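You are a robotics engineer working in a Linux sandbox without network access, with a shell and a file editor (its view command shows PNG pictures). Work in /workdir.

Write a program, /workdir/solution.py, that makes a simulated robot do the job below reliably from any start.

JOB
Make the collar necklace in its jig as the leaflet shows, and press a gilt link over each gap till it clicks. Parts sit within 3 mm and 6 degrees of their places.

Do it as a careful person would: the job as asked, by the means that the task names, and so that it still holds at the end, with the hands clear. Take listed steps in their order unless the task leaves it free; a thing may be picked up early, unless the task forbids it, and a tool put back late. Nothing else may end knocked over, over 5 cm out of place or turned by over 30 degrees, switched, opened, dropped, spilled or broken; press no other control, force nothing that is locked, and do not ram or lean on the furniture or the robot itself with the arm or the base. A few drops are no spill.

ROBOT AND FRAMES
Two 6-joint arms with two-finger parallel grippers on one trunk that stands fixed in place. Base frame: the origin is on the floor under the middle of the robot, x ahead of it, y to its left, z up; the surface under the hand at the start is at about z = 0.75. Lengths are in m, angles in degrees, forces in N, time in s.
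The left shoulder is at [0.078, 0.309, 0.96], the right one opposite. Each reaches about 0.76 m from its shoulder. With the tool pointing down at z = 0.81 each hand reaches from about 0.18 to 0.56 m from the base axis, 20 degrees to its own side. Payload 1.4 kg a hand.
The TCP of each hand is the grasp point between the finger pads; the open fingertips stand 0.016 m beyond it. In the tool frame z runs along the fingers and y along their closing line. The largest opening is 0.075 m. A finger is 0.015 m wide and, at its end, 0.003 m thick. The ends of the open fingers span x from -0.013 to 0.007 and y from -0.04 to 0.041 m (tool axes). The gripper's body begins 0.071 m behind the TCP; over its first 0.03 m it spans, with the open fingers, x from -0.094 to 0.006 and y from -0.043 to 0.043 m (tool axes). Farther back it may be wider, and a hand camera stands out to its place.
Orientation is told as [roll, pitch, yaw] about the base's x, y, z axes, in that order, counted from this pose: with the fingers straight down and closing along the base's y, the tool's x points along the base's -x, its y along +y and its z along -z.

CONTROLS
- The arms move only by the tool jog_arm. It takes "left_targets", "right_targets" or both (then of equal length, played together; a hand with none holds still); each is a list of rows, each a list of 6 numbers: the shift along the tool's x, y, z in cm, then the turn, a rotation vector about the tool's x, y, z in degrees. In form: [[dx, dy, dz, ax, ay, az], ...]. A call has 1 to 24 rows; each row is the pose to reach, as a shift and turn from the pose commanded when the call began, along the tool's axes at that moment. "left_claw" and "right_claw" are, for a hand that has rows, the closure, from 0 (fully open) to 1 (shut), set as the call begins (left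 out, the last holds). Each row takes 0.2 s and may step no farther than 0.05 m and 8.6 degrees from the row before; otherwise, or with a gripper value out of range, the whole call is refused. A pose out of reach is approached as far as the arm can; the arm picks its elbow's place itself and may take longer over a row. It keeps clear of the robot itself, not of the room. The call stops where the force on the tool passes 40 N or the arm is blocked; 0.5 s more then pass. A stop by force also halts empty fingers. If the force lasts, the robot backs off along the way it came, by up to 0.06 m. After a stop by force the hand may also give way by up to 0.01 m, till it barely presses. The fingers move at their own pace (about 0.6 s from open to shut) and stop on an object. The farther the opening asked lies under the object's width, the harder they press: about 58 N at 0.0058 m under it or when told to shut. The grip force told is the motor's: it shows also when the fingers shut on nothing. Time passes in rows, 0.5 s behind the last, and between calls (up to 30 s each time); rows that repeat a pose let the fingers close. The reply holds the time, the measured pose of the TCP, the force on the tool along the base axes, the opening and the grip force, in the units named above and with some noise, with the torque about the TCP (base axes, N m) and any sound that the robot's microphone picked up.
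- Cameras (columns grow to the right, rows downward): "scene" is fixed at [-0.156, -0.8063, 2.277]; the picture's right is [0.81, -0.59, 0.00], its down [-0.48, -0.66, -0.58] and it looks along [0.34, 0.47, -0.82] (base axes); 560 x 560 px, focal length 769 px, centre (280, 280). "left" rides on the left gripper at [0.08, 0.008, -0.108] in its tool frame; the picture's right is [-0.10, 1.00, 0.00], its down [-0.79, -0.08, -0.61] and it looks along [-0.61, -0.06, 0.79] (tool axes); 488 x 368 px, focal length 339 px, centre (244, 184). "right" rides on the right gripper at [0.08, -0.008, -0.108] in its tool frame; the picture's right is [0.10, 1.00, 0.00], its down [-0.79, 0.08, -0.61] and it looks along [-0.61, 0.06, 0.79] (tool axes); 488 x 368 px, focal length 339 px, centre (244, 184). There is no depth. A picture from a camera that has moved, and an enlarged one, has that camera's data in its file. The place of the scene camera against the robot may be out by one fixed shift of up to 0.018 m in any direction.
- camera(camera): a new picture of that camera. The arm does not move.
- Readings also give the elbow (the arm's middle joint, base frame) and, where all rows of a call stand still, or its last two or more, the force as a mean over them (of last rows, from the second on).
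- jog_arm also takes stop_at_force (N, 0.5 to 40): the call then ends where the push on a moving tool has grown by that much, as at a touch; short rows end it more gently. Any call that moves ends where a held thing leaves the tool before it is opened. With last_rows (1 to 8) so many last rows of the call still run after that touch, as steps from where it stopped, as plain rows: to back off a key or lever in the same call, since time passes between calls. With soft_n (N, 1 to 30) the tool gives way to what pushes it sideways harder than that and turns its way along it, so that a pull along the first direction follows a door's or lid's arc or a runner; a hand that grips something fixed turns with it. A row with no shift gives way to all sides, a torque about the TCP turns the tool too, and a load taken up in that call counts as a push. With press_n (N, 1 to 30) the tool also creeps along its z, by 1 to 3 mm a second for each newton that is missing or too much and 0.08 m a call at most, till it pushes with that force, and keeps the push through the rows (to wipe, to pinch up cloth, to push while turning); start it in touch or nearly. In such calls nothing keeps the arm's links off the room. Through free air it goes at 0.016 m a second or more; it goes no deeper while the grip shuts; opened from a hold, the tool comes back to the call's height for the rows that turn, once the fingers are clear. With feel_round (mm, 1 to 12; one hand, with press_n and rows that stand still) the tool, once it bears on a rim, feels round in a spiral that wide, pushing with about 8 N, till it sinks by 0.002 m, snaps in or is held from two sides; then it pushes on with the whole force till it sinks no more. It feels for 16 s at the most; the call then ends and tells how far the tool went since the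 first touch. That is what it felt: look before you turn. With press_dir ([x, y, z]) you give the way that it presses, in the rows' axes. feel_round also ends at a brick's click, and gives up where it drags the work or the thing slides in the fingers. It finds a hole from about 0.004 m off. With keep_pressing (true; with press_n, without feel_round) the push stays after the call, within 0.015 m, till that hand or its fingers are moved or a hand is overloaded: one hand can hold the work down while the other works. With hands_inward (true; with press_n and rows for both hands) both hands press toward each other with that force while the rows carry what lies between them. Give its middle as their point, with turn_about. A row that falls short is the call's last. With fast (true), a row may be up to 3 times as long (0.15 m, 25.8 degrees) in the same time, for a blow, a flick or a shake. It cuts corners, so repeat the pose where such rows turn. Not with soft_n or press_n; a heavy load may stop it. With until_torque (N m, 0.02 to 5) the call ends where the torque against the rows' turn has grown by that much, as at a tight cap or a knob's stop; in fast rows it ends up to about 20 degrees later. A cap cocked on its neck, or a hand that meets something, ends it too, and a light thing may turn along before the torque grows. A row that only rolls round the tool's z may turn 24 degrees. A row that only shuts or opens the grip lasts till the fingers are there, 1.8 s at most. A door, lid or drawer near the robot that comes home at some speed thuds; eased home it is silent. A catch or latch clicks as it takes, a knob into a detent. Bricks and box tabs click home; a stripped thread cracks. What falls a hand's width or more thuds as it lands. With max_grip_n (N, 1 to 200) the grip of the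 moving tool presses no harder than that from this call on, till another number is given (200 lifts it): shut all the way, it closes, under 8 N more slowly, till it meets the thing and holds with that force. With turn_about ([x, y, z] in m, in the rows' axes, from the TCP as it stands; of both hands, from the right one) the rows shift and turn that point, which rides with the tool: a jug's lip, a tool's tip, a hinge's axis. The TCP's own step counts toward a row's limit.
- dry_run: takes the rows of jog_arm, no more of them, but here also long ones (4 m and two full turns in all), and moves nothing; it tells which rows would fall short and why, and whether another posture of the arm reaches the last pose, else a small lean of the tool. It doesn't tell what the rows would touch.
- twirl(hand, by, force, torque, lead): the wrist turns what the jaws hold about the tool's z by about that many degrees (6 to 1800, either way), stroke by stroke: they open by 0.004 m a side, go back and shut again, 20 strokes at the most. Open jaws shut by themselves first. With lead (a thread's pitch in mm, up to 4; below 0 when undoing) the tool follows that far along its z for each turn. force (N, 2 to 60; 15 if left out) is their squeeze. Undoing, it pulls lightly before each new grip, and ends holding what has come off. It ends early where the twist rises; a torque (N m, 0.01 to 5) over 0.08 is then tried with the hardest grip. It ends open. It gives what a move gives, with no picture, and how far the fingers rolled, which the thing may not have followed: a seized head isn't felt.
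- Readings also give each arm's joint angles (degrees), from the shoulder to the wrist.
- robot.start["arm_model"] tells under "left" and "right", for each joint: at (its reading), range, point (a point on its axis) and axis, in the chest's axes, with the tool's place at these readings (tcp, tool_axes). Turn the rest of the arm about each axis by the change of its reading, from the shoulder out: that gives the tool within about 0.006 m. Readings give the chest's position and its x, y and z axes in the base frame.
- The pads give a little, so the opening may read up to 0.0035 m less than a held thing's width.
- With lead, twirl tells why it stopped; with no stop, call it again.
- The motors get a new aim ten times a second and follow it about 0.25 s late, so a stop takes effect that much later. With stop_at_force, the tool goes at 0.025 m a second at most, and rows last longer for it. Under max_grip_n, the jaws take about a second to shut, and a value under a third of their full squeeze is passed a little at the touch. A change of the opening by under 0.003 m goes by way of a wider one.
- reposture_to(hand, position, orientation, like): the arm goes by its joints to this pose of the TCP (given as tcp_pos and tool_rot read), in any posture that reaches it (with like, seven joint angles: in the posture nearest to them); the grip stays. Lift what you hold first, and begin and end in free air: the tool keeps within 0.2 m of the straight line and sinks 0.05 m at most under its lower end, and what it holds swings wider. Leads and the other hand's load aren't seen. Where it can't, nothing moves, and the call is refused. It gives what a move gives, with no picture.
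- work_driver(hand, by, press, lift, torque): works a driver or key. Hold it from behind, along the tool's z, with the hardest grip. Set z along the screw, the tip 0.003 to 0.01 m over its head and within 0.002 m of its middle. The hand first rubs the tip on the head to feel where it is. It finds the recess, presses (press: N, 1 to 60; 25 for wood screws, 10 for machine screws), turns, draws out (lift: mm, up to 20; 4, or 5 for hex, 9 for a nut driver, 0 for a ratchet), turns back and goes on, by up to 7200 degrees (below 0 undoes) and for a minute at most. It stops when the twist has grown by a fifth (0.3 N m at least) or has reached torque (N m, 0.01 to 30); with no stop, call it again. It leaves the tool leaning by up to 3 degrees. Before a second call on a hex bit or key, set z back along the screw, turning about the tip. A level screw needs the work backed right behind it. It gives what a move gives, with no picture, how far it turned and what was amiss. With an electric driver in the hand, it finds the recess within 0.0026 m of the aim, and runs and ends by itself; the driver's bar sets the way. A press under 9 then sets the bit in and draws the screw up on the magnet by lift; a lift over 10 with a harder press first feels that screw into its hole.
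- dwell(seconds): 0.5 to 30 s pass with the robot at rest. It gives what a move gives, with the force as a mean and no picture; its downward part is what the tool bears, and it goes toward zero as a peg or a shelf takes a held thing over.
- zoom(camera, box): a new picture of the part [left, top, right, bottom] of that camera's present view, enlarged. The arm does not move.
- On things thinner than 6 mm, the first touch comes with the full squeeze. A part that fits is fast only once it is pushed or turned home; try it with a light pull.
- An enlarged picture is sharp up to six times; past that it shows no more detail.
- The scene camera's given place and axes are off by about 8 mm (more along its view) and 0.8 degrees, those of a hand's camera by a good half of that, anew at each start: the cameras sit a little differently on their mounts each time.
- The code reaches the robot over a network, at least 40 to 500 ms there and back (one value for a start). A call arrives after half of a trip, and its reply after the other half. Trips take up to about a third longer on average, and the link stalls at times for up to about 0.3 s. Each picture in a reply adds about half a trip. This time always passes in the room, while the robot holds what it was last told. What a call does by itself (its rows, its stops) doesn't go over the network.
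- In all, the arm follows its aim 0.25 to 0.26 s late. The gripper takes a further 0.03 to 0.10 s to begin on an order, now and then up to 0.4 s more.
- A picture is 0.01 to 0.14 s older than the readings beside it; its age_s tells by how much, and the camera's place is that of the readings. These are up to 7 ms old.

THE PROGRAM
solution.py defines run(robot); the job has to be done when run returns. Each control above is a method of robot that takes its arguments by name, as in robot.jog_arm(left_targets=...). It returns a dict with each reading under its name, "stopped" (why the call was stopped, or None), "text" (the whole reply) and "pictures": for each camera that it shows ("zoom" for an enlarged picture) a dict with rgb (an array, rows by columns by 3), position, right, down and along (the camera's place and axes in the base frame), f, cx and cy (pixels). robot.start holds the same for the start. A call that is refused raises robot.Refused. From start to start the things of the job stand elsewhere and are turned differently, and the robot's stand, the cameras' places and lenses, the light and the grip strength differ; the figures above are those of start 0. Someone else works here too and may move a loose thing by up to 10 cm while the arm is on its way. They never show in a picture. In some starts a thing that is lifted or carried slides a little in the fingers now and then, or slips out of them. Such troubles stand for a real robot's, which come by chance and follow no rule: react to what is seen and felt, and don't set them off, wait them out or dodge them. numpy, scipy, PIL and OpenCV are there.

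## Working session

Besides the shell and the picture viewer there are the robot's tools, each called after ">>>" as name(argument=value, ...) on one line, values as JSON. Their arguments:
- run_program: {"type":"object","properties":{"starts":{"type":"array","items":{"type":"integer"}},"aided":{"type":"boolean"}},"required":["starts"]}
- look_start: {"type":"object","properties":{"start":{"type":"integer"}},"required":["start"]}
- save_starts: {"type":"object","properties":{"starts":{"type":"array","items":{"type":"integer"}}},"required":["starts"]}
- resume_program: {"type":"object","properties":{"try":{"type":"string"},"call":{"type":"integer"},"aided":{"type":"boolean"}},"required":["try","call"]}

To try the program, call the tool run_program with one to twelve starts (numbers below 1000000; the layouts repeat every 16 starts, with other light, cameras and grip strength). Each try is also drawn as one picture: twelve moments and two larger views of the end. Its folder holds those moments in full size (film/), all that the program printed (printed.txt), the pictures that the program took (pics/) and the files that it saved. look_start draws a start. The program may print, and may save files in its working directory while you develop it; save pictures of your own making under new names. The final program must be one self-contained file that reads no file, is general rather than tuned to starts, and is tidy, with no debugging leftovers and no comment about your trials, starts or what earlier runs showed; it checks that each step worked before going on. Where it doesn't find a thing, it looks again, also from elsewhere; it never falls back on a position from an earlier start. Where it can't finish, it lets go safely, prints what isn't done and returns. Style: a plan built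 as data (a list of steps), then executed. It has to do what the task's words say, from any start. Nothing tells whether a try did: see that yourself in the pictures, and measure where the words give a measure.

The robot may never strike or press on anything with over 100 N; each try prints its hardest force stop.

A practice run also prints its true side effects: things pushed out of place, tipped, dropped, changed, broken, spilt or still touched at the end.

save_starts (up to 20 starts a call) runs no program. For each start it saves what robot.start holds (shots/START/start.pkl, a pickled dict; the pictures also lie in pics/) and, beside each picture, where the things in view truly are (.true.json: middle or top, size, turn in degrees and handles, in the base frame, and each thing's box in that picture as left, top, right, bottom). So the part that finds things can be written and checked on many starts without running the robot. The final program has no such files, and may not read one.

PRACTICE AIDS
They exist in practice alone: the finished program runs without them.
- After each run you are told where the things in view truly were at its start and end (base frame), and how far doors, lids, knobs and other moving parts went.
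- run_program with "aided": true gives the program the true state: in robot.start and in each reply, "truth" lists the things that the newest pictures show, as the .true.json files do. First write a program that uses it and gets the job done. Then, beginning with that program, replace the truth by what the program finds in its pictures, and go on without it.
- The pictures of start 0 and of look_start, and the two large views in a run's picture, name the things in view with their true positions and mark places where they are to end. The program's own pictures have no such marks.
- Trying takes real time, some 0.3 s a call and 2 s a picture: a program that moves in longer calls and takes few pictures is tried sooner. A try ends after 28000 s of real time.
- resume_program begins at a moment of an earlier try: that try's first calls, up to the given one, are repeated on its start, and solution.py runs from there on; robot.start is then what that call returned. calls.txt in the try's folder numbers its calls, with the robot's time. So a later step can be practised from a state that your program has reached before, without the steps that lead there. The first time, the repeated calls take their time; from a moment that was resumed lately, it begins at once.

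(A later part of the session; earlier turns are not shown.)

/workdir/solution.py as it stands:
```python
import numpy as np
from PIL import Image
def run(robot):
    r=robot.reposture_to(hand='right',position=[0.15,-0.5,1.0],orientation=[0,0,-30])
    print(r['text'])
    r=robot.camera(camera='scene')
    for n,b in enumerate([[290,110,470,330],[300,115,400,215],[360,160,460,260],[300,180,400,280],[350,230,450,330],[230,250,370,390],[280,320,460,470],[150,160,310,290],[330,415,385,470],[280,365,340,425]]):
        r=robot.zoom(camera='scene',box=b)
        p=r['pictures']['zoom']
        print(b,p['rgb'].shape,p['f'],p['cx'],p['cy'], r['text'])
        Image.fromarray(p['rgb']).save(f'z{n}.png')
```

View /workdir/pics/m0.png

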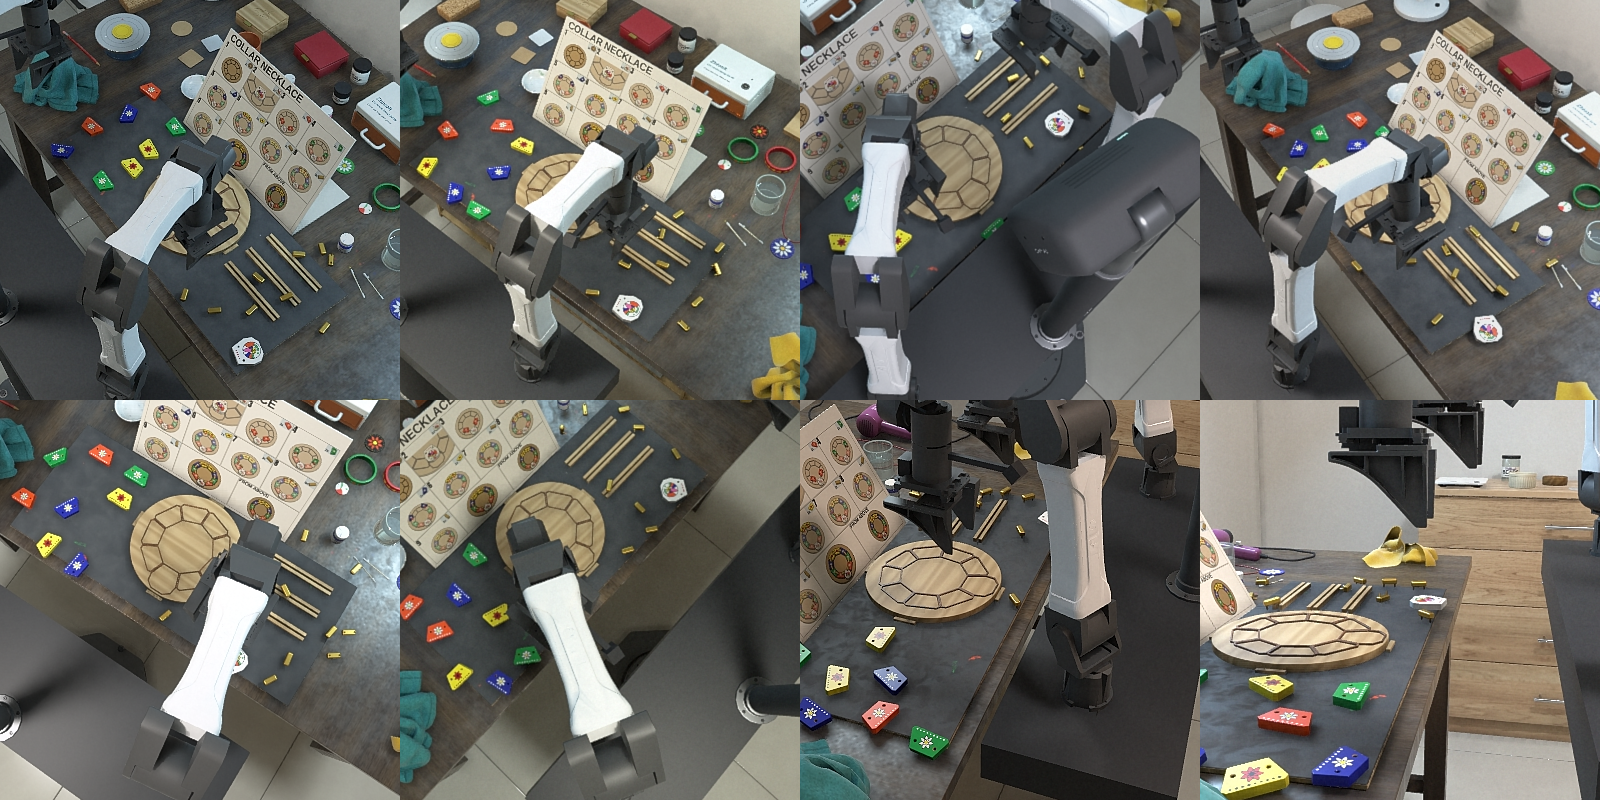

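View /workdir/pics/m1.png

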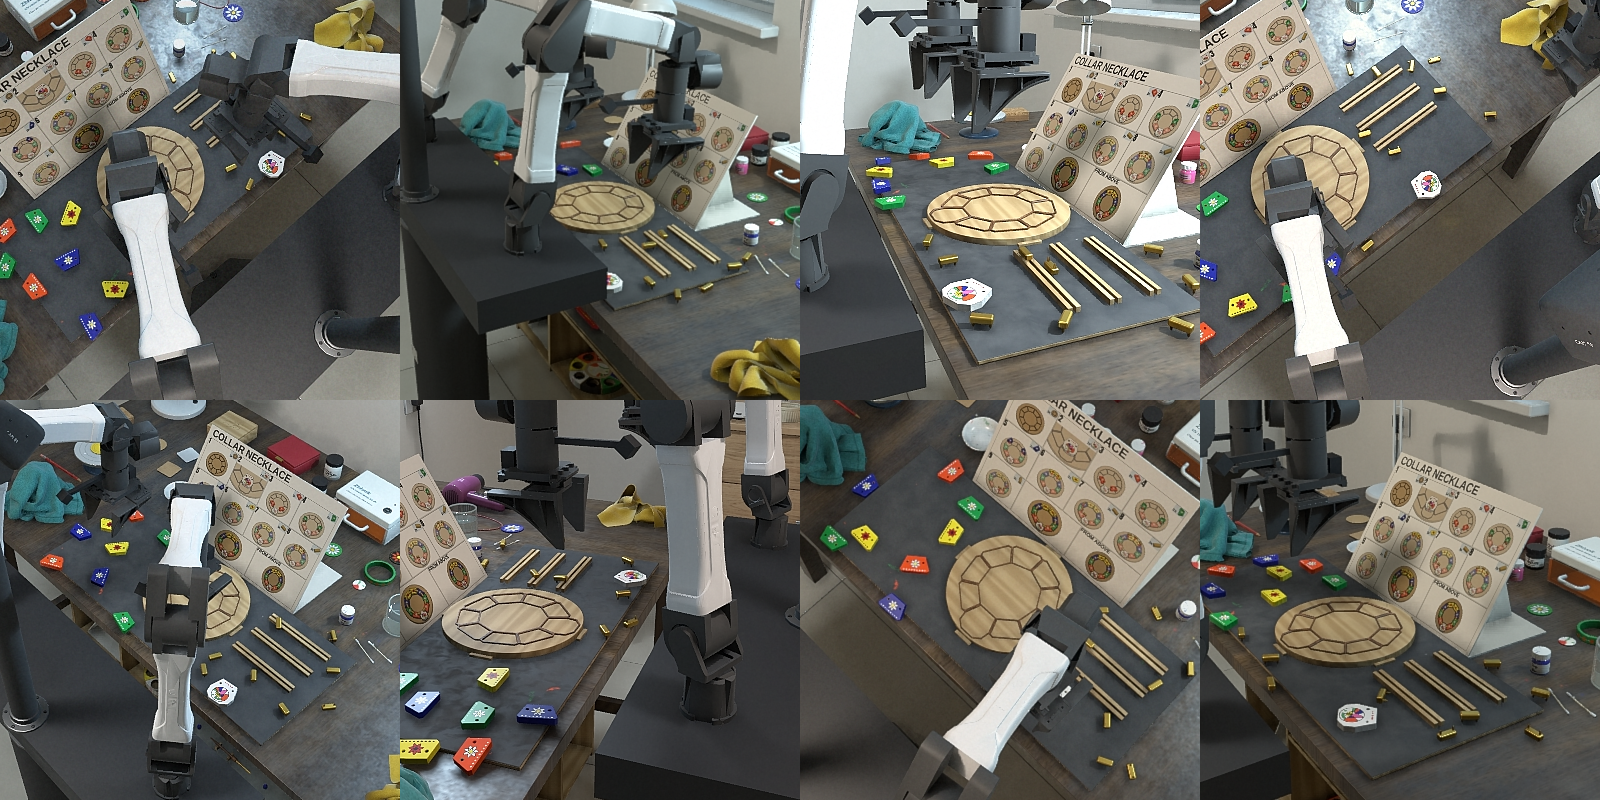

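```bash
cd /workdir && python3 -m pip list 2>/dev/null | head -50; which gcc g++ cc; python3 --version; python3 -c "
import json,pickle,numpy as np
for s in [2,9]:
  for c in ['scene','left','right']:
    for t in json.load(open(f'shots/{s}/pics/000_{c}.true.json'))['things']:
        if t['name'] in('necklace jig','black project board'): print(s,c,t)
for s in range(16):
    d=pickle.load(open(f'shots/{s}/start.pkl','rb'))
    p=d['pictures']['scene']
    print(s,p['position'],p['along'],p['f'],p['rgb'].shape,d['pictures']['left']['f'],d['pictures']['right']['f'],d['pictures']['right']['rgb'].shape,d['chest position'],d['left_tcp_pos'],d['right_tcp_pos'],d['left_tool_rot'],d['right_tool_rot'])
"
```

```text
Python 3.13.15
2 scene {'name': 'necklace jig', 'centre': [0.361, -0.1, 0.765], 'size': [0.252, 0.252, 0.015], 'yaw': -90.0, 'tilt': 0, 'foot_top_z': [0.758, 0.773], 'box': [217, 206, 312, 312]}
2 left {'name': 'necklace jig', 'centre': [0.361, -0.1, 0.765], 'size': [0.252, 0.252, 0.015], 'yaw': -90.0, 'tilt': 0, 'foot_top_z': [0.758, 0.773], 'box': [3, 14, 246, 221]}
2 right {'name': 'necklace jig', 'centre': [0.361, -0.1, 0.765], 'size': [0.252, 0.252, 0.015], 'yaw': -90.0, 'tilt': 0, 'foot_top_z': [0.758, 0.773], 'box': [355, 0, 488, 205]}
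9 scene {'name': 'necklace jig', 'centre': [0.361, -0.05, 0.765], 'size': [0.252, 0.252, 0.015], 'yaw': -90.0, 'tilt': 0, 'foot_top_z': [0.758, 0.773], 'box': [259, 271, 365, 325]}
9 scene {'name': 'black project board', 'centre': [0.341, -0.05, 0.758], 'size': [0.74, 0.31, 0.017], 'yaw': -90.0, 'tilt': 0, 'foot_top_z': [0.75, 0.767], 'box': [207, 236, 459, 402]}
9 left {'name': 'necklace jig', 'centre': [0.361, -0.05, 0.765], 'size': [0.252, 0.252, 0.015], 'yaw': -90.0, 'tilt': 0, 'foot_top_z': [0.758, 0.773], 'box': [72, 0, 324, 218]}
9 left {'name': 'black project board', 'centre': [0.341, -0.05, 0.758], 'size': [0.74, 0.31, 0.017], 'yaw': -90.0, 'tilt': 0, 'foot_top_z': [0.75, 0.767], 'box': [0, 0, 488, 245]}
9 right {'name': 'necklace jig', 'centre': [0.361, -0.05, 0.765], 'size': [0.252, 0.252, 0.015], 'yaw': -90.0, 'tilt': 0, 'foot_top_z': [0.758, 0.773], 'box': [361, 0, 488, 210]}
9 right {'name': 'black project board', 'centre': [0.341, -0.05, 0.758], 'size': [0.74, 0.31, 0.017], 'yaw': -90.0, 'tilt': 0, 'foot_top_z': [0.75, 0.767], 'box': [107, 0, 488, 212]}
0 [-0.156  -0.8063  2.277 ] [ 0.3377  0.468  -0.8167] 769.3 (560, 560, 3) 339.1 339.1 (368, 488, 3) [0.0001, -0.0001, 0.96] [0.2816, 0.4328, 0.9713] [0.27, -0.1949, 1.0328] [0.8, 0.2, -0.2] [0.1, 0.4, 0.0]
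1 [-0.3494 -0.7387  2.2751] [ 0.4413  0.374  -0.8157] 769.3 (560, 560, 3) 339.1 339.1 (368, 488, 3) [0.0002, -0.0001, 0.9601] [0.2981, 0.3979, 0.9741] [0.2764, -0.2814, 1.0215] [0.8, 0.5, 0.0] [0.3, -0.1, 0.0]
2 [-0.0581  0.2293  2.0767] [ 0.2369 -0.2357 -0.9425] 630.1 (560, 560, 3) 339.1 339.1 (368, 488, 3) [-0.0001, 0.0001, 0.9598] [0.2715, 0.0366, 0.9757] [0.3133, -0.3442, 0.9749] [-0.1, -0.4, -0.2] [0.3, 0.0, 0.3]
3 [-0.2102 -0.9681  2.1579] [ 0.3698  0.5587 -0.7424] 769.3 (560, 560, 3) 339.1 339.1 (368, 488, 3) [-0.0, 0.0, 0.96] [0.2833, 0.4288, 0.9737] [0.3162, -0.2369, 0.9742] [0.9, 0.2, 0.1] [-0.1, 0.1, 0.0]
4 [ 0.1601 -0.2574  1.8322] [ 0.1826  0.1225 -0.9755] 486.9 (560, 560, 3) 339.1 339.1 (368, 488, 3) [-0.0001, 0.0001, 0.9602] [0.3062, 0.3784, 0.9713] [0.3025, -0.2532, 0.9748] [0.7, 0.5, 0.1] [0.2, 0.0, -0.1]
5 [0.2212 0.2458 1.7782] [ 0.1572 -0.176  -0.9718] 456.0 (560, 560, 3) 339.1 339.1 (368, 488, 3) [0.0001, 0.0002, 0.9601] [0.3001, 0.1442, 0.9749] [0.2704, -0.4499, 0.9724] [-0.6, 0.1, -0.2] [-1.0, -0.1, -0.2]
6 [-0.0519  1.0379  1.5667] [ 0.2858 -0.7523 -0.5936] 744.4 (560, 560, 3) 339.1 339.1 (368, 488, 3) [-0.0, -0.0001, 0.96] [0.2987, 0.1489, 0.9748] [0.2999, -0.1482, 0.9746] [-0.2, 0.1, 0.0] [-0.1, -0.1, 0.1]
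7 [0.2322 0.8653 1.0789] [ 0.1894 -0.9515 -0.2426] 680.8 (560, 560, 3) 339.1 339.1 (368, 488, 3) [0.0, 0.0001, 0.9599] [0.3171, 0.1026, 0.9752] [0.2799, -0.1816, 1.0192] [-0.3, 0.1, -0.1] [0.4, 0.0, -0.1]
8 [0.1665 0.2317 1.8061] [ 0.2081 -0.1838 -0.9607] 468.4 (560, 560, 3) 339.1 339.1 (368, 488, 3) [-0.0001, 0.0, 0.9599] [0.2933, 0.16, 1.0022] [0.3155, -0.1062, 0.9739] [-0.1, 0.1, 0.1] [0.1, 0.4, 0.1]
9 [-0.4246 -1.4335  1.5497] [ 0.4169  0.8115 -0.4094] 769.3 (560, 560, 3) 339.1 339.1 (368, 488, 3) [0.0, -0.0001, 0.9598] [0.2737, 0.0105, 0.9757] [0.3091, -0.2975, 0.9752] [-0.1, -0.4, -0.2] [0.4, -0.9, -0.2]
10 [ 0.0655 -0.8525  1.1622] [ 0.3056  0.8848 -0.3517] 556.5 (560, 560, 3) 339.1 339.1 (368, 488, 3) [-0.0001, 0.0002, 0.9601] [0.3114, 0.1204, 0.9751] [0.3069, -0.1301, 0.9748] [-0.1, 0.0, -0.1] [0.3, 0.1, 0.1]
11 [0.0596 0.2764 2.1274] [ 0.2583 -0.2087 -0.9433] 676.7 (560, 560, 3) 339.1 339.1 (368, 488, 3) [-0.0001, -0.0003, 0.9599] [0.2879, 0.1702, 1.0016] [0.2691, -0.4553, 0.9735] [0.2, -0.2, -0.2] [-0.9, 0.2, -0.1]
12 [-0.404  -0.815   2.1278] [ 0.4605  0.4903 -0.74  ] 769.3 (560, 560, 3) 339.1 339.1 (368, 488, 3) [-0.0001, 0.0, 0.9599] [0.3296, 0.2167, 0.9747] [0.2558, -0.0933, 1.0126] [-0.4, 0.1, 0.0] [0.2, 0.1, 0.1]
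13 [-0.0465  1.1108  1.3985] [ 0.3133 -0.846  -0.4313] 769.3 (560, 560, 3) 339.1 339.1 (368, 488, 3) [0.0, 0.0001, 0.9599] [0.2876, 0.1732, 1.0229] [0.2845, -0.4261, 0.9964] [0.4, -0.4, 0.0] [-0.7, 0.5, 0.0]
14 [ 0.0775 -0.38    2.0836] [ 0.2769  0.2757 -0.9205] 705.9 (560, 560, 3) 339.1 339.1 (368, 488, 3) [-0.0002, 0.0, 0.9598] [0.2889, 0.4233, 0.9728] [0.3085, -0.2457, 0.9751] [1.0, 0.0, 0.2] [0.5, -0.1, 0.0]
15 [-0.1383 -1.1099  1.4219] [ 0.4807  0.7656 -0.4275] 769.3 (560, 560, 3) 339.1 339.1 (368, 488, 3) [0.0003, 0.0001, 0.9598] [0.3154, 0.1139, 0.9744] [0.285, -0.1734, 1.0186] [0.1, -0.2, 0.0] [0.3, 0.0, 0.0]which: no gcc in (/usr/local/sbin:/usr/local/bin:/usr/sbin:/usr/bin:/sbin:/bin)
which: no g++ in (/usr/local/sbin:/usr/local/bin:/usr/sbin:/usr/bin:/sbin:/bin)
which: no cc in (/usr/local/sbin:/usr/local/bin:/usr/sbin:/usr/bin:/sbin:/bin)
```

View /workdir/runs/003_start0/film.png

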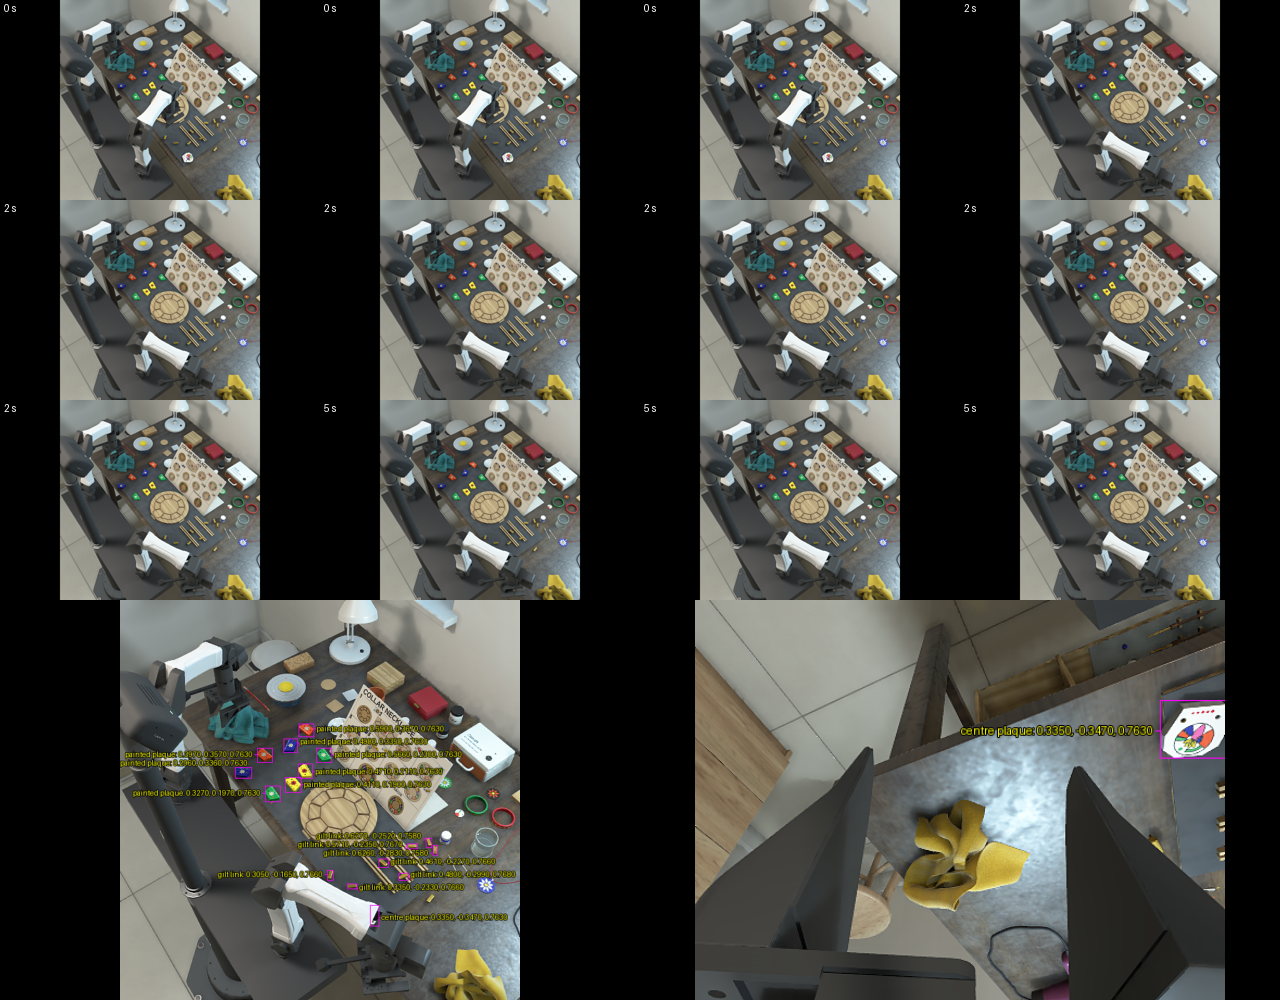

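```bash
mkdir -p /workdir/dev && cd /workdir/dev && cat > base.py <<'EOF'
import numpy as np, cv2, pickle, time
from scipy.spatial.transform import Rotation as Rot
R0=np.diag([-1.,1,-1])
def Rrpy(rpy): return Rot.from_euler('xyz',rpy,degrees=True).as_matrix()@R0
def rpy_of(R): return Rot.from_matrix(R@R0).as_euler('xyz',degrees=True)
class Ex:
    def __init__(s,robot):
        s.r=robot; s.last=robot.start; s.log=[]; s.cmd={}
        for h in ('left','right'): s.cmd[h]=s.pose(h)
        s.rec('start',robot.start)
    def pose(s,h): return np.array(s.last[h+'_tcp_pos']),Rrpy(s.last[h+'_tool_rot'])
    def rec(s,tag,r):
        if 'left_tcp_pos' in r: s.last=r
        d={k:v for k,v in s.last.items() if k not in('pictures','truth')}; d.update(r); d['tag']=tag; d['cmd']=dict(s.cmd)
        s.log.append(d); return r
    def save(s): pickle.dump(s.log,open('log.pkl','wb'))
    def repo(s,h,p,rpy,**k):
        r=s.r.reposture_to(hand=h,position=list(map(float,p)),orientation=list(map(float,rpy)),**k)
        s.cmd[h]=(np.array(p,float),Rrpy(rpy)); return s.rec('repo',r)
    def go(s,h,p,rpy=None,claw=None,step=0.03,hold=0,tag='go',**k):
        p=np.array(p,float); R=s.cmd[h][1] if rpy is None else Rrpy(rpy)
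        p0,Ra=s.cmd[h]; rv=Rot.from_matrix(Ra.T@R).as_rotvec(degrees=True)
        n=int(max(1,np.ceil(np.linalg.norm(p-p0)/step),np.ceil(np.linalg.norm(rv)/8)))
        n=min(n,24-hold)
        d=Ra.T@(p-p0)*100
        rows=[[float(x) for x in np.r_[d,rv]*(i+1)/n] for i in range(n)]
        rows+=[rows[-1]]*hold
        a={h+'_targets':rows}; a.update(k)
        if claw is not None: a[h+'_claw']=claw
        r=s.r.jog_arm(**a); s.cmd[h]=(p,R); return s.rec(tag,r)
    def cam(s,c,tag=''): return s.rec('cam '+tag,s.r.camera(camera=c))
    def zoom(s,c,b,tag=''): return s.rec('zoom '+c+' '+tag,s.r.zoom(camera=c,box=[int(x) for x in b]))
    def zat(s,c,P,half,tag=''):
        if c=='scene': q=s.r.start['pictures'][c]; pos=q['position'];A=np.array([q['right'],q['down'],q['along']])
        else:
            q=s.r.start['pictures'][c]; p0=np.array(s.r.start[c+'_tcp_pos']);Ra=Rrpy(s.r.start[c+'_tool_rot'])
            p,R=s.pose(c); pos=p+R@Ra.T@(q['position']-p0); A=np.array([q['right'],q['down'],q['along']])@Ra@R.T
        v=A@(np.array(P)-pos); u=v[:2]/v[2]*q['f']+[q['cx'],q['cy']]
        H,W=q['rgb'].shape[:2]
        u=np.clip(u,half,[W-half,H-half])
        return s.zoom(c,[u[0]-half,u[1]-half,u[0]+half,u[1]+half],tag)
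    def show(s,h,t=''):
        p,R=s.pose(h); l=s.last
        print(t,'t',l['clock'],'p',p,'err',np.round((p-s.cmd[h][0])*1000,1),np.round(Rot.from_matrix(R@s.cmd[h][1].T).as_rotvec(degrees=True),1),'F',l[h+'_wrist_force'],'w',l[h+'_grip_width'],l[h+'_grasp_force'],l['stopped'] or '')
EOF
cat > e1.py <<'EOF'
def run(robot):
    e=Ex(robot); h='right'
    try:
        t=time.time()
        e.repo('left',[0.25,0.45,1.0],[0,0,0])
        e.repo(h,[0.40,-0.05,0.90],[0,0,0]); e.show(h)
        r=e.go(h,[0.40,-0.05,0.90]); print(r.keys(),r['text'],r['pictures'].keys()); e.show(h)
        for ax in range(3):
            p=np.array([0.40,-0.05,0.90])
            for d in [1]*5+[-1]*8+[1]*3:
                p[ax]+=d*0.001; e.go(h,p); e.show(h,f'ax{ax} {d}')
        print('time',time.time()-t)
        r=e.cam(h); print(r.keys(),r['text'])
        for c in (0,0.3,0.6,0.85,1):
            e.go(h,[0.40,-0.05,0.90],claw=c,hold=3); e.show(h,f'claw {c}')
            e.cam(h,f'claw{c}')
        e.zat('scene',[0.40,-0.05,0.95],70)
        e.zat('scene',[0.40,-0.05,0.90],30)
        e.go(h,[0.40,-0.05,0.90],[0,0,90],claw=0.6,hold=3); e.show(h)
        e.zat('scene',[0.40,-0.05,0.95],70)
        e.zat('scene',[0.40,-0.05,0.90],30)
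        e.zat('scene',[0.348,-0.192,0.766],30)
        e.zat('scene',[0.441,0.221,0.766],45)
        print(robot.dry_run(right_targets=[[0,0,0,0,0,170]])['text'])
        print('time',time.time()-t)
    finally: e.save()
EOF
cat base.py e1.py > ../solution.py
```

```text
(no output)
```

>>> run_program(starts=[7], aided=true)

```text
start 7: the program ran to its end; ended at 70 s after 70 calls; force stops 0; side effects: none; picture: runs/004_start7/film.png
truly, at the start (base frame, m): centre plaque middle [0.356, -0.286, 0.763], turned -98.0 degrees; painted plaque middle [0.441, 0.221, 0.763], turned -9.0 degrees; painted plaque middle [0.597, 0.14, 0.763], turned 90.0 degrees; painted plaque middle [0.362, 0.306, 0.763], turned -105.0 degrees; painted plaque middle [0.488, 0.135, 0.763], turned -38.0 degrees; painted plaque middle [0.436, 0.336, 0.761], turned 32.0 degrees; painted plaque middle [0.52, 0.324, 0.762], turned 175.0 degrees; painted plaque middle [0.393, 0.14, 0.763], turned 90.0 degrees; painted plaque middle [0.573, 0.271, 0.763], turned 1.0 degrees; gilt link middle [0.699, -0.396, 0.761], turned 139.0 degrees; gilt link middle [0.611, -0.208, 0.768], turned -123.0 degrees; gilt link middle [0.676, -0.286, 0.756], turned -74.0 degrees; gilt link middle [0.348, -0.192, 0.766], turned -22.0 degrees; gilt link middle [0.438, -0.301, 0.766], turned 45.0 degrees; gilt link middle [0.509, -0.434, 0.758], turned 164.0 degrees; gilt link middle [0.387, -0.398, 0.766], turned -134.0 degrees
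truly, at the end (base frame, m): centre plaque middle [0.356, -0.286, 0.763], turned -98.0 degrees; painted plaque middle [0.441, 0.221, 0.763], turned -9.0 degrees; painted plaque middle [0.597, 0.14, 0.763], turned 90.0 degrees; painted plaque middle [0.362, 0.306, 0.763], turned -105.0 degrees; painted plaque middle [0.488, 0.135, 0.763], turned -38.0 degrees; painted plaque middle [0.436, 0.336, 0.761], turned 32.0 degrees; painted plaque middle [0.52, 0.324, 0.762], turned 175.0 degrees; painted plaque middle [0.393, 0.14, 0.763], turned 90.0 degrees; painted plaque middle [0.573, 0.271, 0.763], turned 1.0 degrees; gilt link middle [0.699, -0.396, 0.761], turned 139.0 degrees; gilt link middle [0.611, -0.208, 0.768], turned -123.0 degrees; gilt link middle [0.676, -0.286, 0.756], turned -74.0 degrees; gilt link middle [0.348, -0.192, 0.766], turned -22.0 degrees; gilt link middle [0.438, -0.301, 0.766], turned 45.0 degrees; gilt link middle [0.509, -0.434, 0.758], turned 164.0 degrees; gilt link middle [0.387, -0.398, 0.766], turned -134.0 degrees
-0.6] [0.  0.1 0. ] F [-0.6, -0.4, -0.3] w 0.075 0.0 
ax2 1 t 37.9 p [ 0.4    -0.0499  0.902 ] err [0.  0.1 0. ] [ 0.   0.1 -0.1] F [-2.6, -1.7, -0.5] w 0.075 0.0 
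ax2 1 t 38.9 p [ 0.3996 -0.05    0.9023] err [-0.4  0.  -0.7] [0.  0.1 0. ] F [-1.6, -1.4, -1.2] w 0.075 0.1 
ax2 1 t 39.9 p [ 0.3994 -0.0497  0.9025] err [-0.6  0.3 -1.5] [0.  0.1 0. ] F [0.2, -0.5, -1.5] w 0.075 0.0 
ax2 1 t 40.9 p [ 0.3985 -0.0496  0.9036] err [-1.5  0.4 -1.4] [-0.1  0.2  0.1] F [-8.1, -5.4, -1.9] w 0.075 0.0 
ax2 -1 t 42.0 p [ 0.3998 -0.0497  0.9044] err [-0.2  0.3  0.4] [0. 0. 0.] F [-0.8, 0.7, -0.1] w 0.075 0.1 
ax2 -1 t 43.0 p [ 0.4    -0.0497  0.9043] err [0.  0.3 1.3] [ 0.   0.  -0.1] F [0.6, 0.5, 0.2] w 0.075 0.0 
ax2 -1 t 43.9 p [ 0.4004 -0.0498  0.9036] err [0.4 0.2 1.6] [ 0.1 -0.  -0.1] F [0.7, 0.6, -0.3] w 0.075 0.0 
ax2 -1 t 44.9 p [ 0.3989 -0.0507  0.9003] err [-1.1 -0.7 -0.7] [-0.2  0.4 -0.1] F [-4.3, -2.4, -1.6] w 0.075 0.0 
ax2 -1 t 45.9 p [ 0.3995 -0.0503  0.8997] err [-0.5 -0.3 -0.3] [ 0.   0.1 -0.1] F [3.8, 2.4, 1.6] w 0.075 0.1 
ax2 -1 t 46.9 p [ 0.3992 -0.0503  0.8998] err [-0.8 -0.3  0.8] [-0.1  0.2  0. ] F [1.4, 0.7, 0.0] w 0.075 0.1 
ax2 -1 t 47.9 p [ 0.3995 -0.0498  0.8995] err [-0.5  0.2  1.5] [0.  0.1 0. ] F [1.4, 0.2, 0.6] w 0.075 0.0 
ax2 -1 t 48.9 p [ 0.3995 -0.0491  0.8992] err [-0.5  0.9  2.2] [0.1 0.  0.1] F [-0.4, 0.1, -1.5] w 0.075 0.0 
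ax2 1 t 50.0 p [ 0.4002 -0.0499  0.8991] err [0.2 0.1 1.1] [ 0.   0.  -0.1] F [-0.3, -0.2, -1.0] w 0.075 0.0 
ax2 1 t 50.9 p [ 0.3996 -0.0498  0.8992] err [-0.4  0.2  0.2] [0.  0.1 0. ] F [-0.1, -0.4, -0.1] w 0.075 0.1 
ax2 1 t 51.9 p [ 0.3994 -0.0499  0.8997] err [-0.6  0.1 -0.3] [0.  0.1 0. ] F [-2.1, -1.0, -0.7] w 0.075 0.1 
time 27.430930376052856
dict_keys(['stopped', 'text', 'taken', 'truth', 'pictures']) taken
claw 0 t 53.9 p [ 0.3995 -0.0499  0.8997] err [-0.5  0.1 -0.3] [0.  0.1 0. ] F [-1.0, -0.6, -0.6] w 0.075 0.2 
claw 0.3 t 56.1 p [ 0.4006 -0.0496  0.9004] err [0.6 0.4 0.4] [ 0.1 -0.1  0. ] F [-0.6, 0.0, 0.6] w 0.053 0.0 
claw 0.6 t 58.3 p [ 0.3998 -0.0499  0.8995] err [-0.2  0.1 -0.5] [0.  0.1 0. ] F [-0.1, 0.7, 0.7] w 0.03 0.0 
claw 0.85 t 60.5 p [ 0.3993 -0.0501  0.8998] err [-0.7 -0.1 -0.2] [0.  0.2 0. ] F [-1.3, -0.9, -0.5] w 0.011 0.0 
claw 1 t 62.7 p [ 0.3998 -0.0499  0.9003] err [-0.2  0.1  0.3] [0.  0.1 0. ] F [-2.2, -1.6, -0.3] w 0.0 45.5 
 t 67.7 p [ 0.4001 -0.0521  0.897 ] err [ 0.1 -2.1 -3. ] [-0.2  0.3 -0.5] F [2.4, 1.2, 0.2] w 0.03 0.0 
every row is in reach
time 43.82248497009277
```

```bash
ls /workdir/runs/*7/ /workdir/runs/*7/pics
```

```text
/workdir/runs/004_start7/:
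calls.txt
film
film.png
log.pkl
pics
printed.txt
solution.py

/workdir/runs/004_start7/pics:
000_left.json
000_left.png
000_right.json
000_right.png
000_scene.json
000_scene.png
061_right.json
061_right.png
063_right.json
063_right.png
065_right.json
065_right.png
068_right.json
068_right.png
070_right.json
070_right.png
072_right.json
072_right.png
073_zoom.json
073_zoom.png
075_zoom.json
075_zoom.png
077_zoom.json
077_zoom.png
078_zoom.json
078_zoom.png
079_zoom.json
079_zoom.png
081_zoom.json
081_zoom.png
```

```bash
cd /workdir; cat runs/004_start7/printed.txt | cut -c1-200 | sed -n '1,2p;20,52p' | cut -c1-160; cat > dev/view.py <<'EOF'
import pickle,sys,glob,numpy as np,cv2
from PIL import Image
def load(run):
    d=glob.glob(f'/workdir/runs/{run}*')[0]
    return pickle.load(open(d+'/log.pkl','rb'))
def pics(L): return [(i,e['tag'],list(e['pictures'].values())[0]) for i,e in enumerate(L) if e['tag'].startswith(('cam','zoom'))]
def mont(ims,name,cols=3,labels=None,scale=1):
    if scale!=1: ims=[cv2.resize(i,None,fx=scale,fy=scale,interpolation=cv2.INTER_AREA) for i in ims]
    H=max(i.shape[0] for i in ims);W=max(i.shape[1] for i in ims)
    cols=min(cols,len(ims)); rows=(len(ims)+cols-1)//cols
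    M=np.zeros((rows*H,cols*W,3),np.uint8)
    for k,i in enumerate(ims):
        y,x=k//cols*H,k%cols*W
        if i.ndim==2: i=np.dstack([i]*3)
        M[y:y+i.shape[0],x:x+i.shape[1]]=i
        if labels: cv2.putText(M,str(labels[k]),(x+3,y+14),0,0.45,(255,0,255),1)
    Image.fromarray(M).save('/workdir/pics/'+name+'.png')
if __name__=='__main__':
    P=pics(load(sys.argv[1]))
    if len(sys.argv)>3: P=eval('P['+sys.argv[3]+']')
    mont([p['rgb'] for _,_,p in P],sys.argv[2],int(sys.argv[4]) if len(sys.argv)>4 else 3,[f'{i} {t}' for i,t,_ in P],float(sys.argv[5]) if len(sys.argv)>5 else 1)
EOF
python3 dev/view.py 004 a 0:6; python3 dev/view.py 004 b 6:
```

```text
 t 3.0 p [ 0.3994 -0.0506  0.8975] err [-0.6 -0.6 -2.5] [-0.1  0.1 -0.1] F [-1.5, -2.4, 0.6] w 0.075 0.0 
dict_keys(['stopped', 'text', 'clock', 'left_tcp_pos', 'left_tool_rot', 'left_wrist_force', 'left_mean force', 'left_wrist_torque', 'left_grip_width', 'left_gra
right_elbow: [0.2319, -0.188, 1.1478]
right joints allow a turn about the tool's z of: [80.0, -150.0]
chest position: [0.0, 0.0001, 0.9599]
chest axes: [[1.0, 0.0, 0.0], [0.0, 1.0, 0.0], [0.0, 0.0, 1.0]] dict_keys([])
 t 4.0 p [ 0.4006 -0.0501  0.9013] err [ 0.6 -0.1  1.3] [ 0.1 -0.1  0. ] F [-1.1, -1.4, -0.1] w 0.075 0.1 
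ax0 1 t 5.0 p [ 0.4006 -0.0503  0.9017] err [-0.4 -0.3  1.7] [ 0.1 -0.1 -0.1] F [-2.4, -1.4, -0.3] w 0.075 0.1 
ax0 1 t 6.0 p [ 0.4026 -0.0495  0.902 ] err [0.6 0.5 2. ] [ 0.2 -0.2 -0.1] F [-2.3, -1.7, -1.2] w 0.075 0.1 
ax0 1 t 7.1 p [ 0.4026 -0.0485  0.9013] err [-0.4  1.5  1.3] [ 0.1 -0.1  0. ] F [-6.7, -5.1, -3.2] w 0.075 0.1 
ax0 1 t 8.1 p [ 0.4042 -0.0489  0.9012] err [0.2 1.1 1.2] [ 0.2 -0.1 -0.2] F [-2.2, -1.4, -1.1] w 0.075 0.2 
ax0 1 t 9.1 p [ 0.4043 -0.0488  0.9013] err [-0.7  1.2  1.3] [ 0.2 -0.2 -0.2] F [-3.2, -2.5, -0.7] w 0.075 0.0 
ax0 -1 t 10.1 p [ 0.4044 -0.0485  0.9016] err [0.4 1.5 1.6] [ 0.2 -0.2 -0.1] F [4.2, 2.4, 1.0] w 0.075 0.0 
ax0 -1 t 11.0 p [ 0.4028 -0.0495  0.8997] err [-0.2  0.5 -0.3] [ 0.   0.1 -0.1] F [1.8, 1.2, 0.8] w 0.075 0.0 
ax0 -1 t 12.0 p [ 0.402  -0.0494  0.8995] err [ 0.   0.6 -0.5] [-0.1  0.2 -0.1] F [3.4, 2.3, 1.3] w 0.075 0.1 
ax0 -1 t 12.9 p [ 0.4009 -0.0499  0.8978] err [-0.1  0.1 -2.2] [-0.2  0.5  0. ] F [2.0, 0.6, 1.1] w 0.075 0.1 
ax0 -1 t 13.9 p [ 0.3992 -0.0509  0.8972] err [-0.8 -0.9 -2.8] [-0.3  0.6  0. ] F [2.0, 2.3, -0.9] w 0.075 0.0 
ax0 -1 t 15.0 p [ 0.3983 -0.0505  0.8976] err [-0.7 -0.5 -2.4] [-0.2  0.5  0. ] F [10.4, 4.7, 1.2] w 0.075 0.2 
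ax0 -1 t 16.0 p [ 0.3977 -0.0512  0.8976] err [-0.3 -1.2 -2.4] [-0.3  0.6  0. ] F [2.5, 1.4, -0.1] w 0.075 0.0 
ax0 -1 t 16.9 p [ 0.3967 -0.0513  0.8978] err [-0.3 -1.3 -2.2] [-0.3  0.5  0. ] F [6.4, 3.8, 0.1] w 0.075 0.1 
ax0 1 t 17.9 p [ 0.3969 -0.0518  0.8976] err [-1.1 -1.8 -2.4] [-0.3  0.6  0. ] F [-8.5, -5.8, -3.1] w 0.075 0.1 
ax0 1 t 18.9 p [ 0.3986 -0.0507  0.8998] err [-0.4 -0.7 -0.2] [0.  0.2 0. ] F [-4.1, -2.1, -1.6] w 0.075 0.0 
ax0 1 t 19.9 p [ 0.3997 -0.0502  0.9009] err [-0.3 -0.2  0.9] [ 0.1 -0.  -0.1] F [-1.9, -1.1, -1.2] w 0.075 0.1 
ax1 1 t 20.9 p [ 0.4005 -0.0505  0.9011] err [ 0.5 -1.5  1.1] [ 0.1 -0.  -0.1] F [-10.0, -6.2, -2.1] w 0.075 0.0 
ax1 1 t 21.9 p [ 0.4004 -0.0484  0.9016] err [ 0.4 -0.4  1.6] [ 0.1 -0.1  0. ] F [-7.6, -5.7, -1.0] w 0.075 0.0 
ax1 1 t 22.9 p [ 0.4005 -0.0474  0.9012] err [ 0.5 -0.4  1.2] [ 0.1 -0.1  0. ] F [-3.1, -2.4, -1.1] w 0.075 0.1 
ax1 1 t 23.9 p [ 0.4006 -0.0474  0.9012] err [ 0.6 -1.4  1.2] [ 0.2 -0.1  0. ] F [-1.9, -2.7, -0.6] w 0.075 0.0 
ax1 1 t 24.9 p [ 0.4013 -0.046   0.9017] err [ 1.3 -1.   1.7] [ 0.2 -0.1  0. ] F [-2.0, -2.1, -0.1] w 0.075 0.0 
ax1 -1 t 25.9 p [ 0.4015 -0.046   0.9017] err [1.5 0.  1.7] [ 0.2 -0.2  0. ] F [1.1, 0.3, 0.8] w 0.075 0.1 
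ax1 -1 t 26.9 p [ 0.3998 -0.0471  0.8992] err [-0.2 -0.1 -0.8] [-0.1  0.2  0. ] F [1.5, 1.4, 0.5] w 0.075 0.2 
ax1 -1 t 27.9 p [ 0.3997 -0.0479  0.8982] err [-0.3  0.1 -1.8] [-0.1  0.3 -0.1] F [1.5, 1.2, 0.5] w 0.075 0.0 
ax1 -1 t 29.0 p [ 0.3999 -0.0484  0.8981] err [-0.1  0.6 -1.9] [-0.2  0.3 -0.1] F [0.2, 0.6, 0.5] w 0.075 0.0 
ax1 -1 t 30.0 p [ 0.3997 -0.0497  0.8975] err [-0.3  0.3 -2.5] [-0.2  0.4 -0.2] F [8.6, 5.7, 1.1] w 0.075 0.1 
ax1 -1 t 30.9 p [ 0.3993 -0.0499  0.8973] err [-0.7  1.1 -2.7] [-0.3  0.5 -0.1] F [2.5, 2.9, -0.1] w 0.075 0.0 
ax1 -1 t 31.9 p [ 0.3985 -0.0512  0.8979] err [-1.5  0.8 -2.1] [-0.3  0.5 -0.1] F [4.0, 2.0, -0.3] w 0.075 0.0 
```

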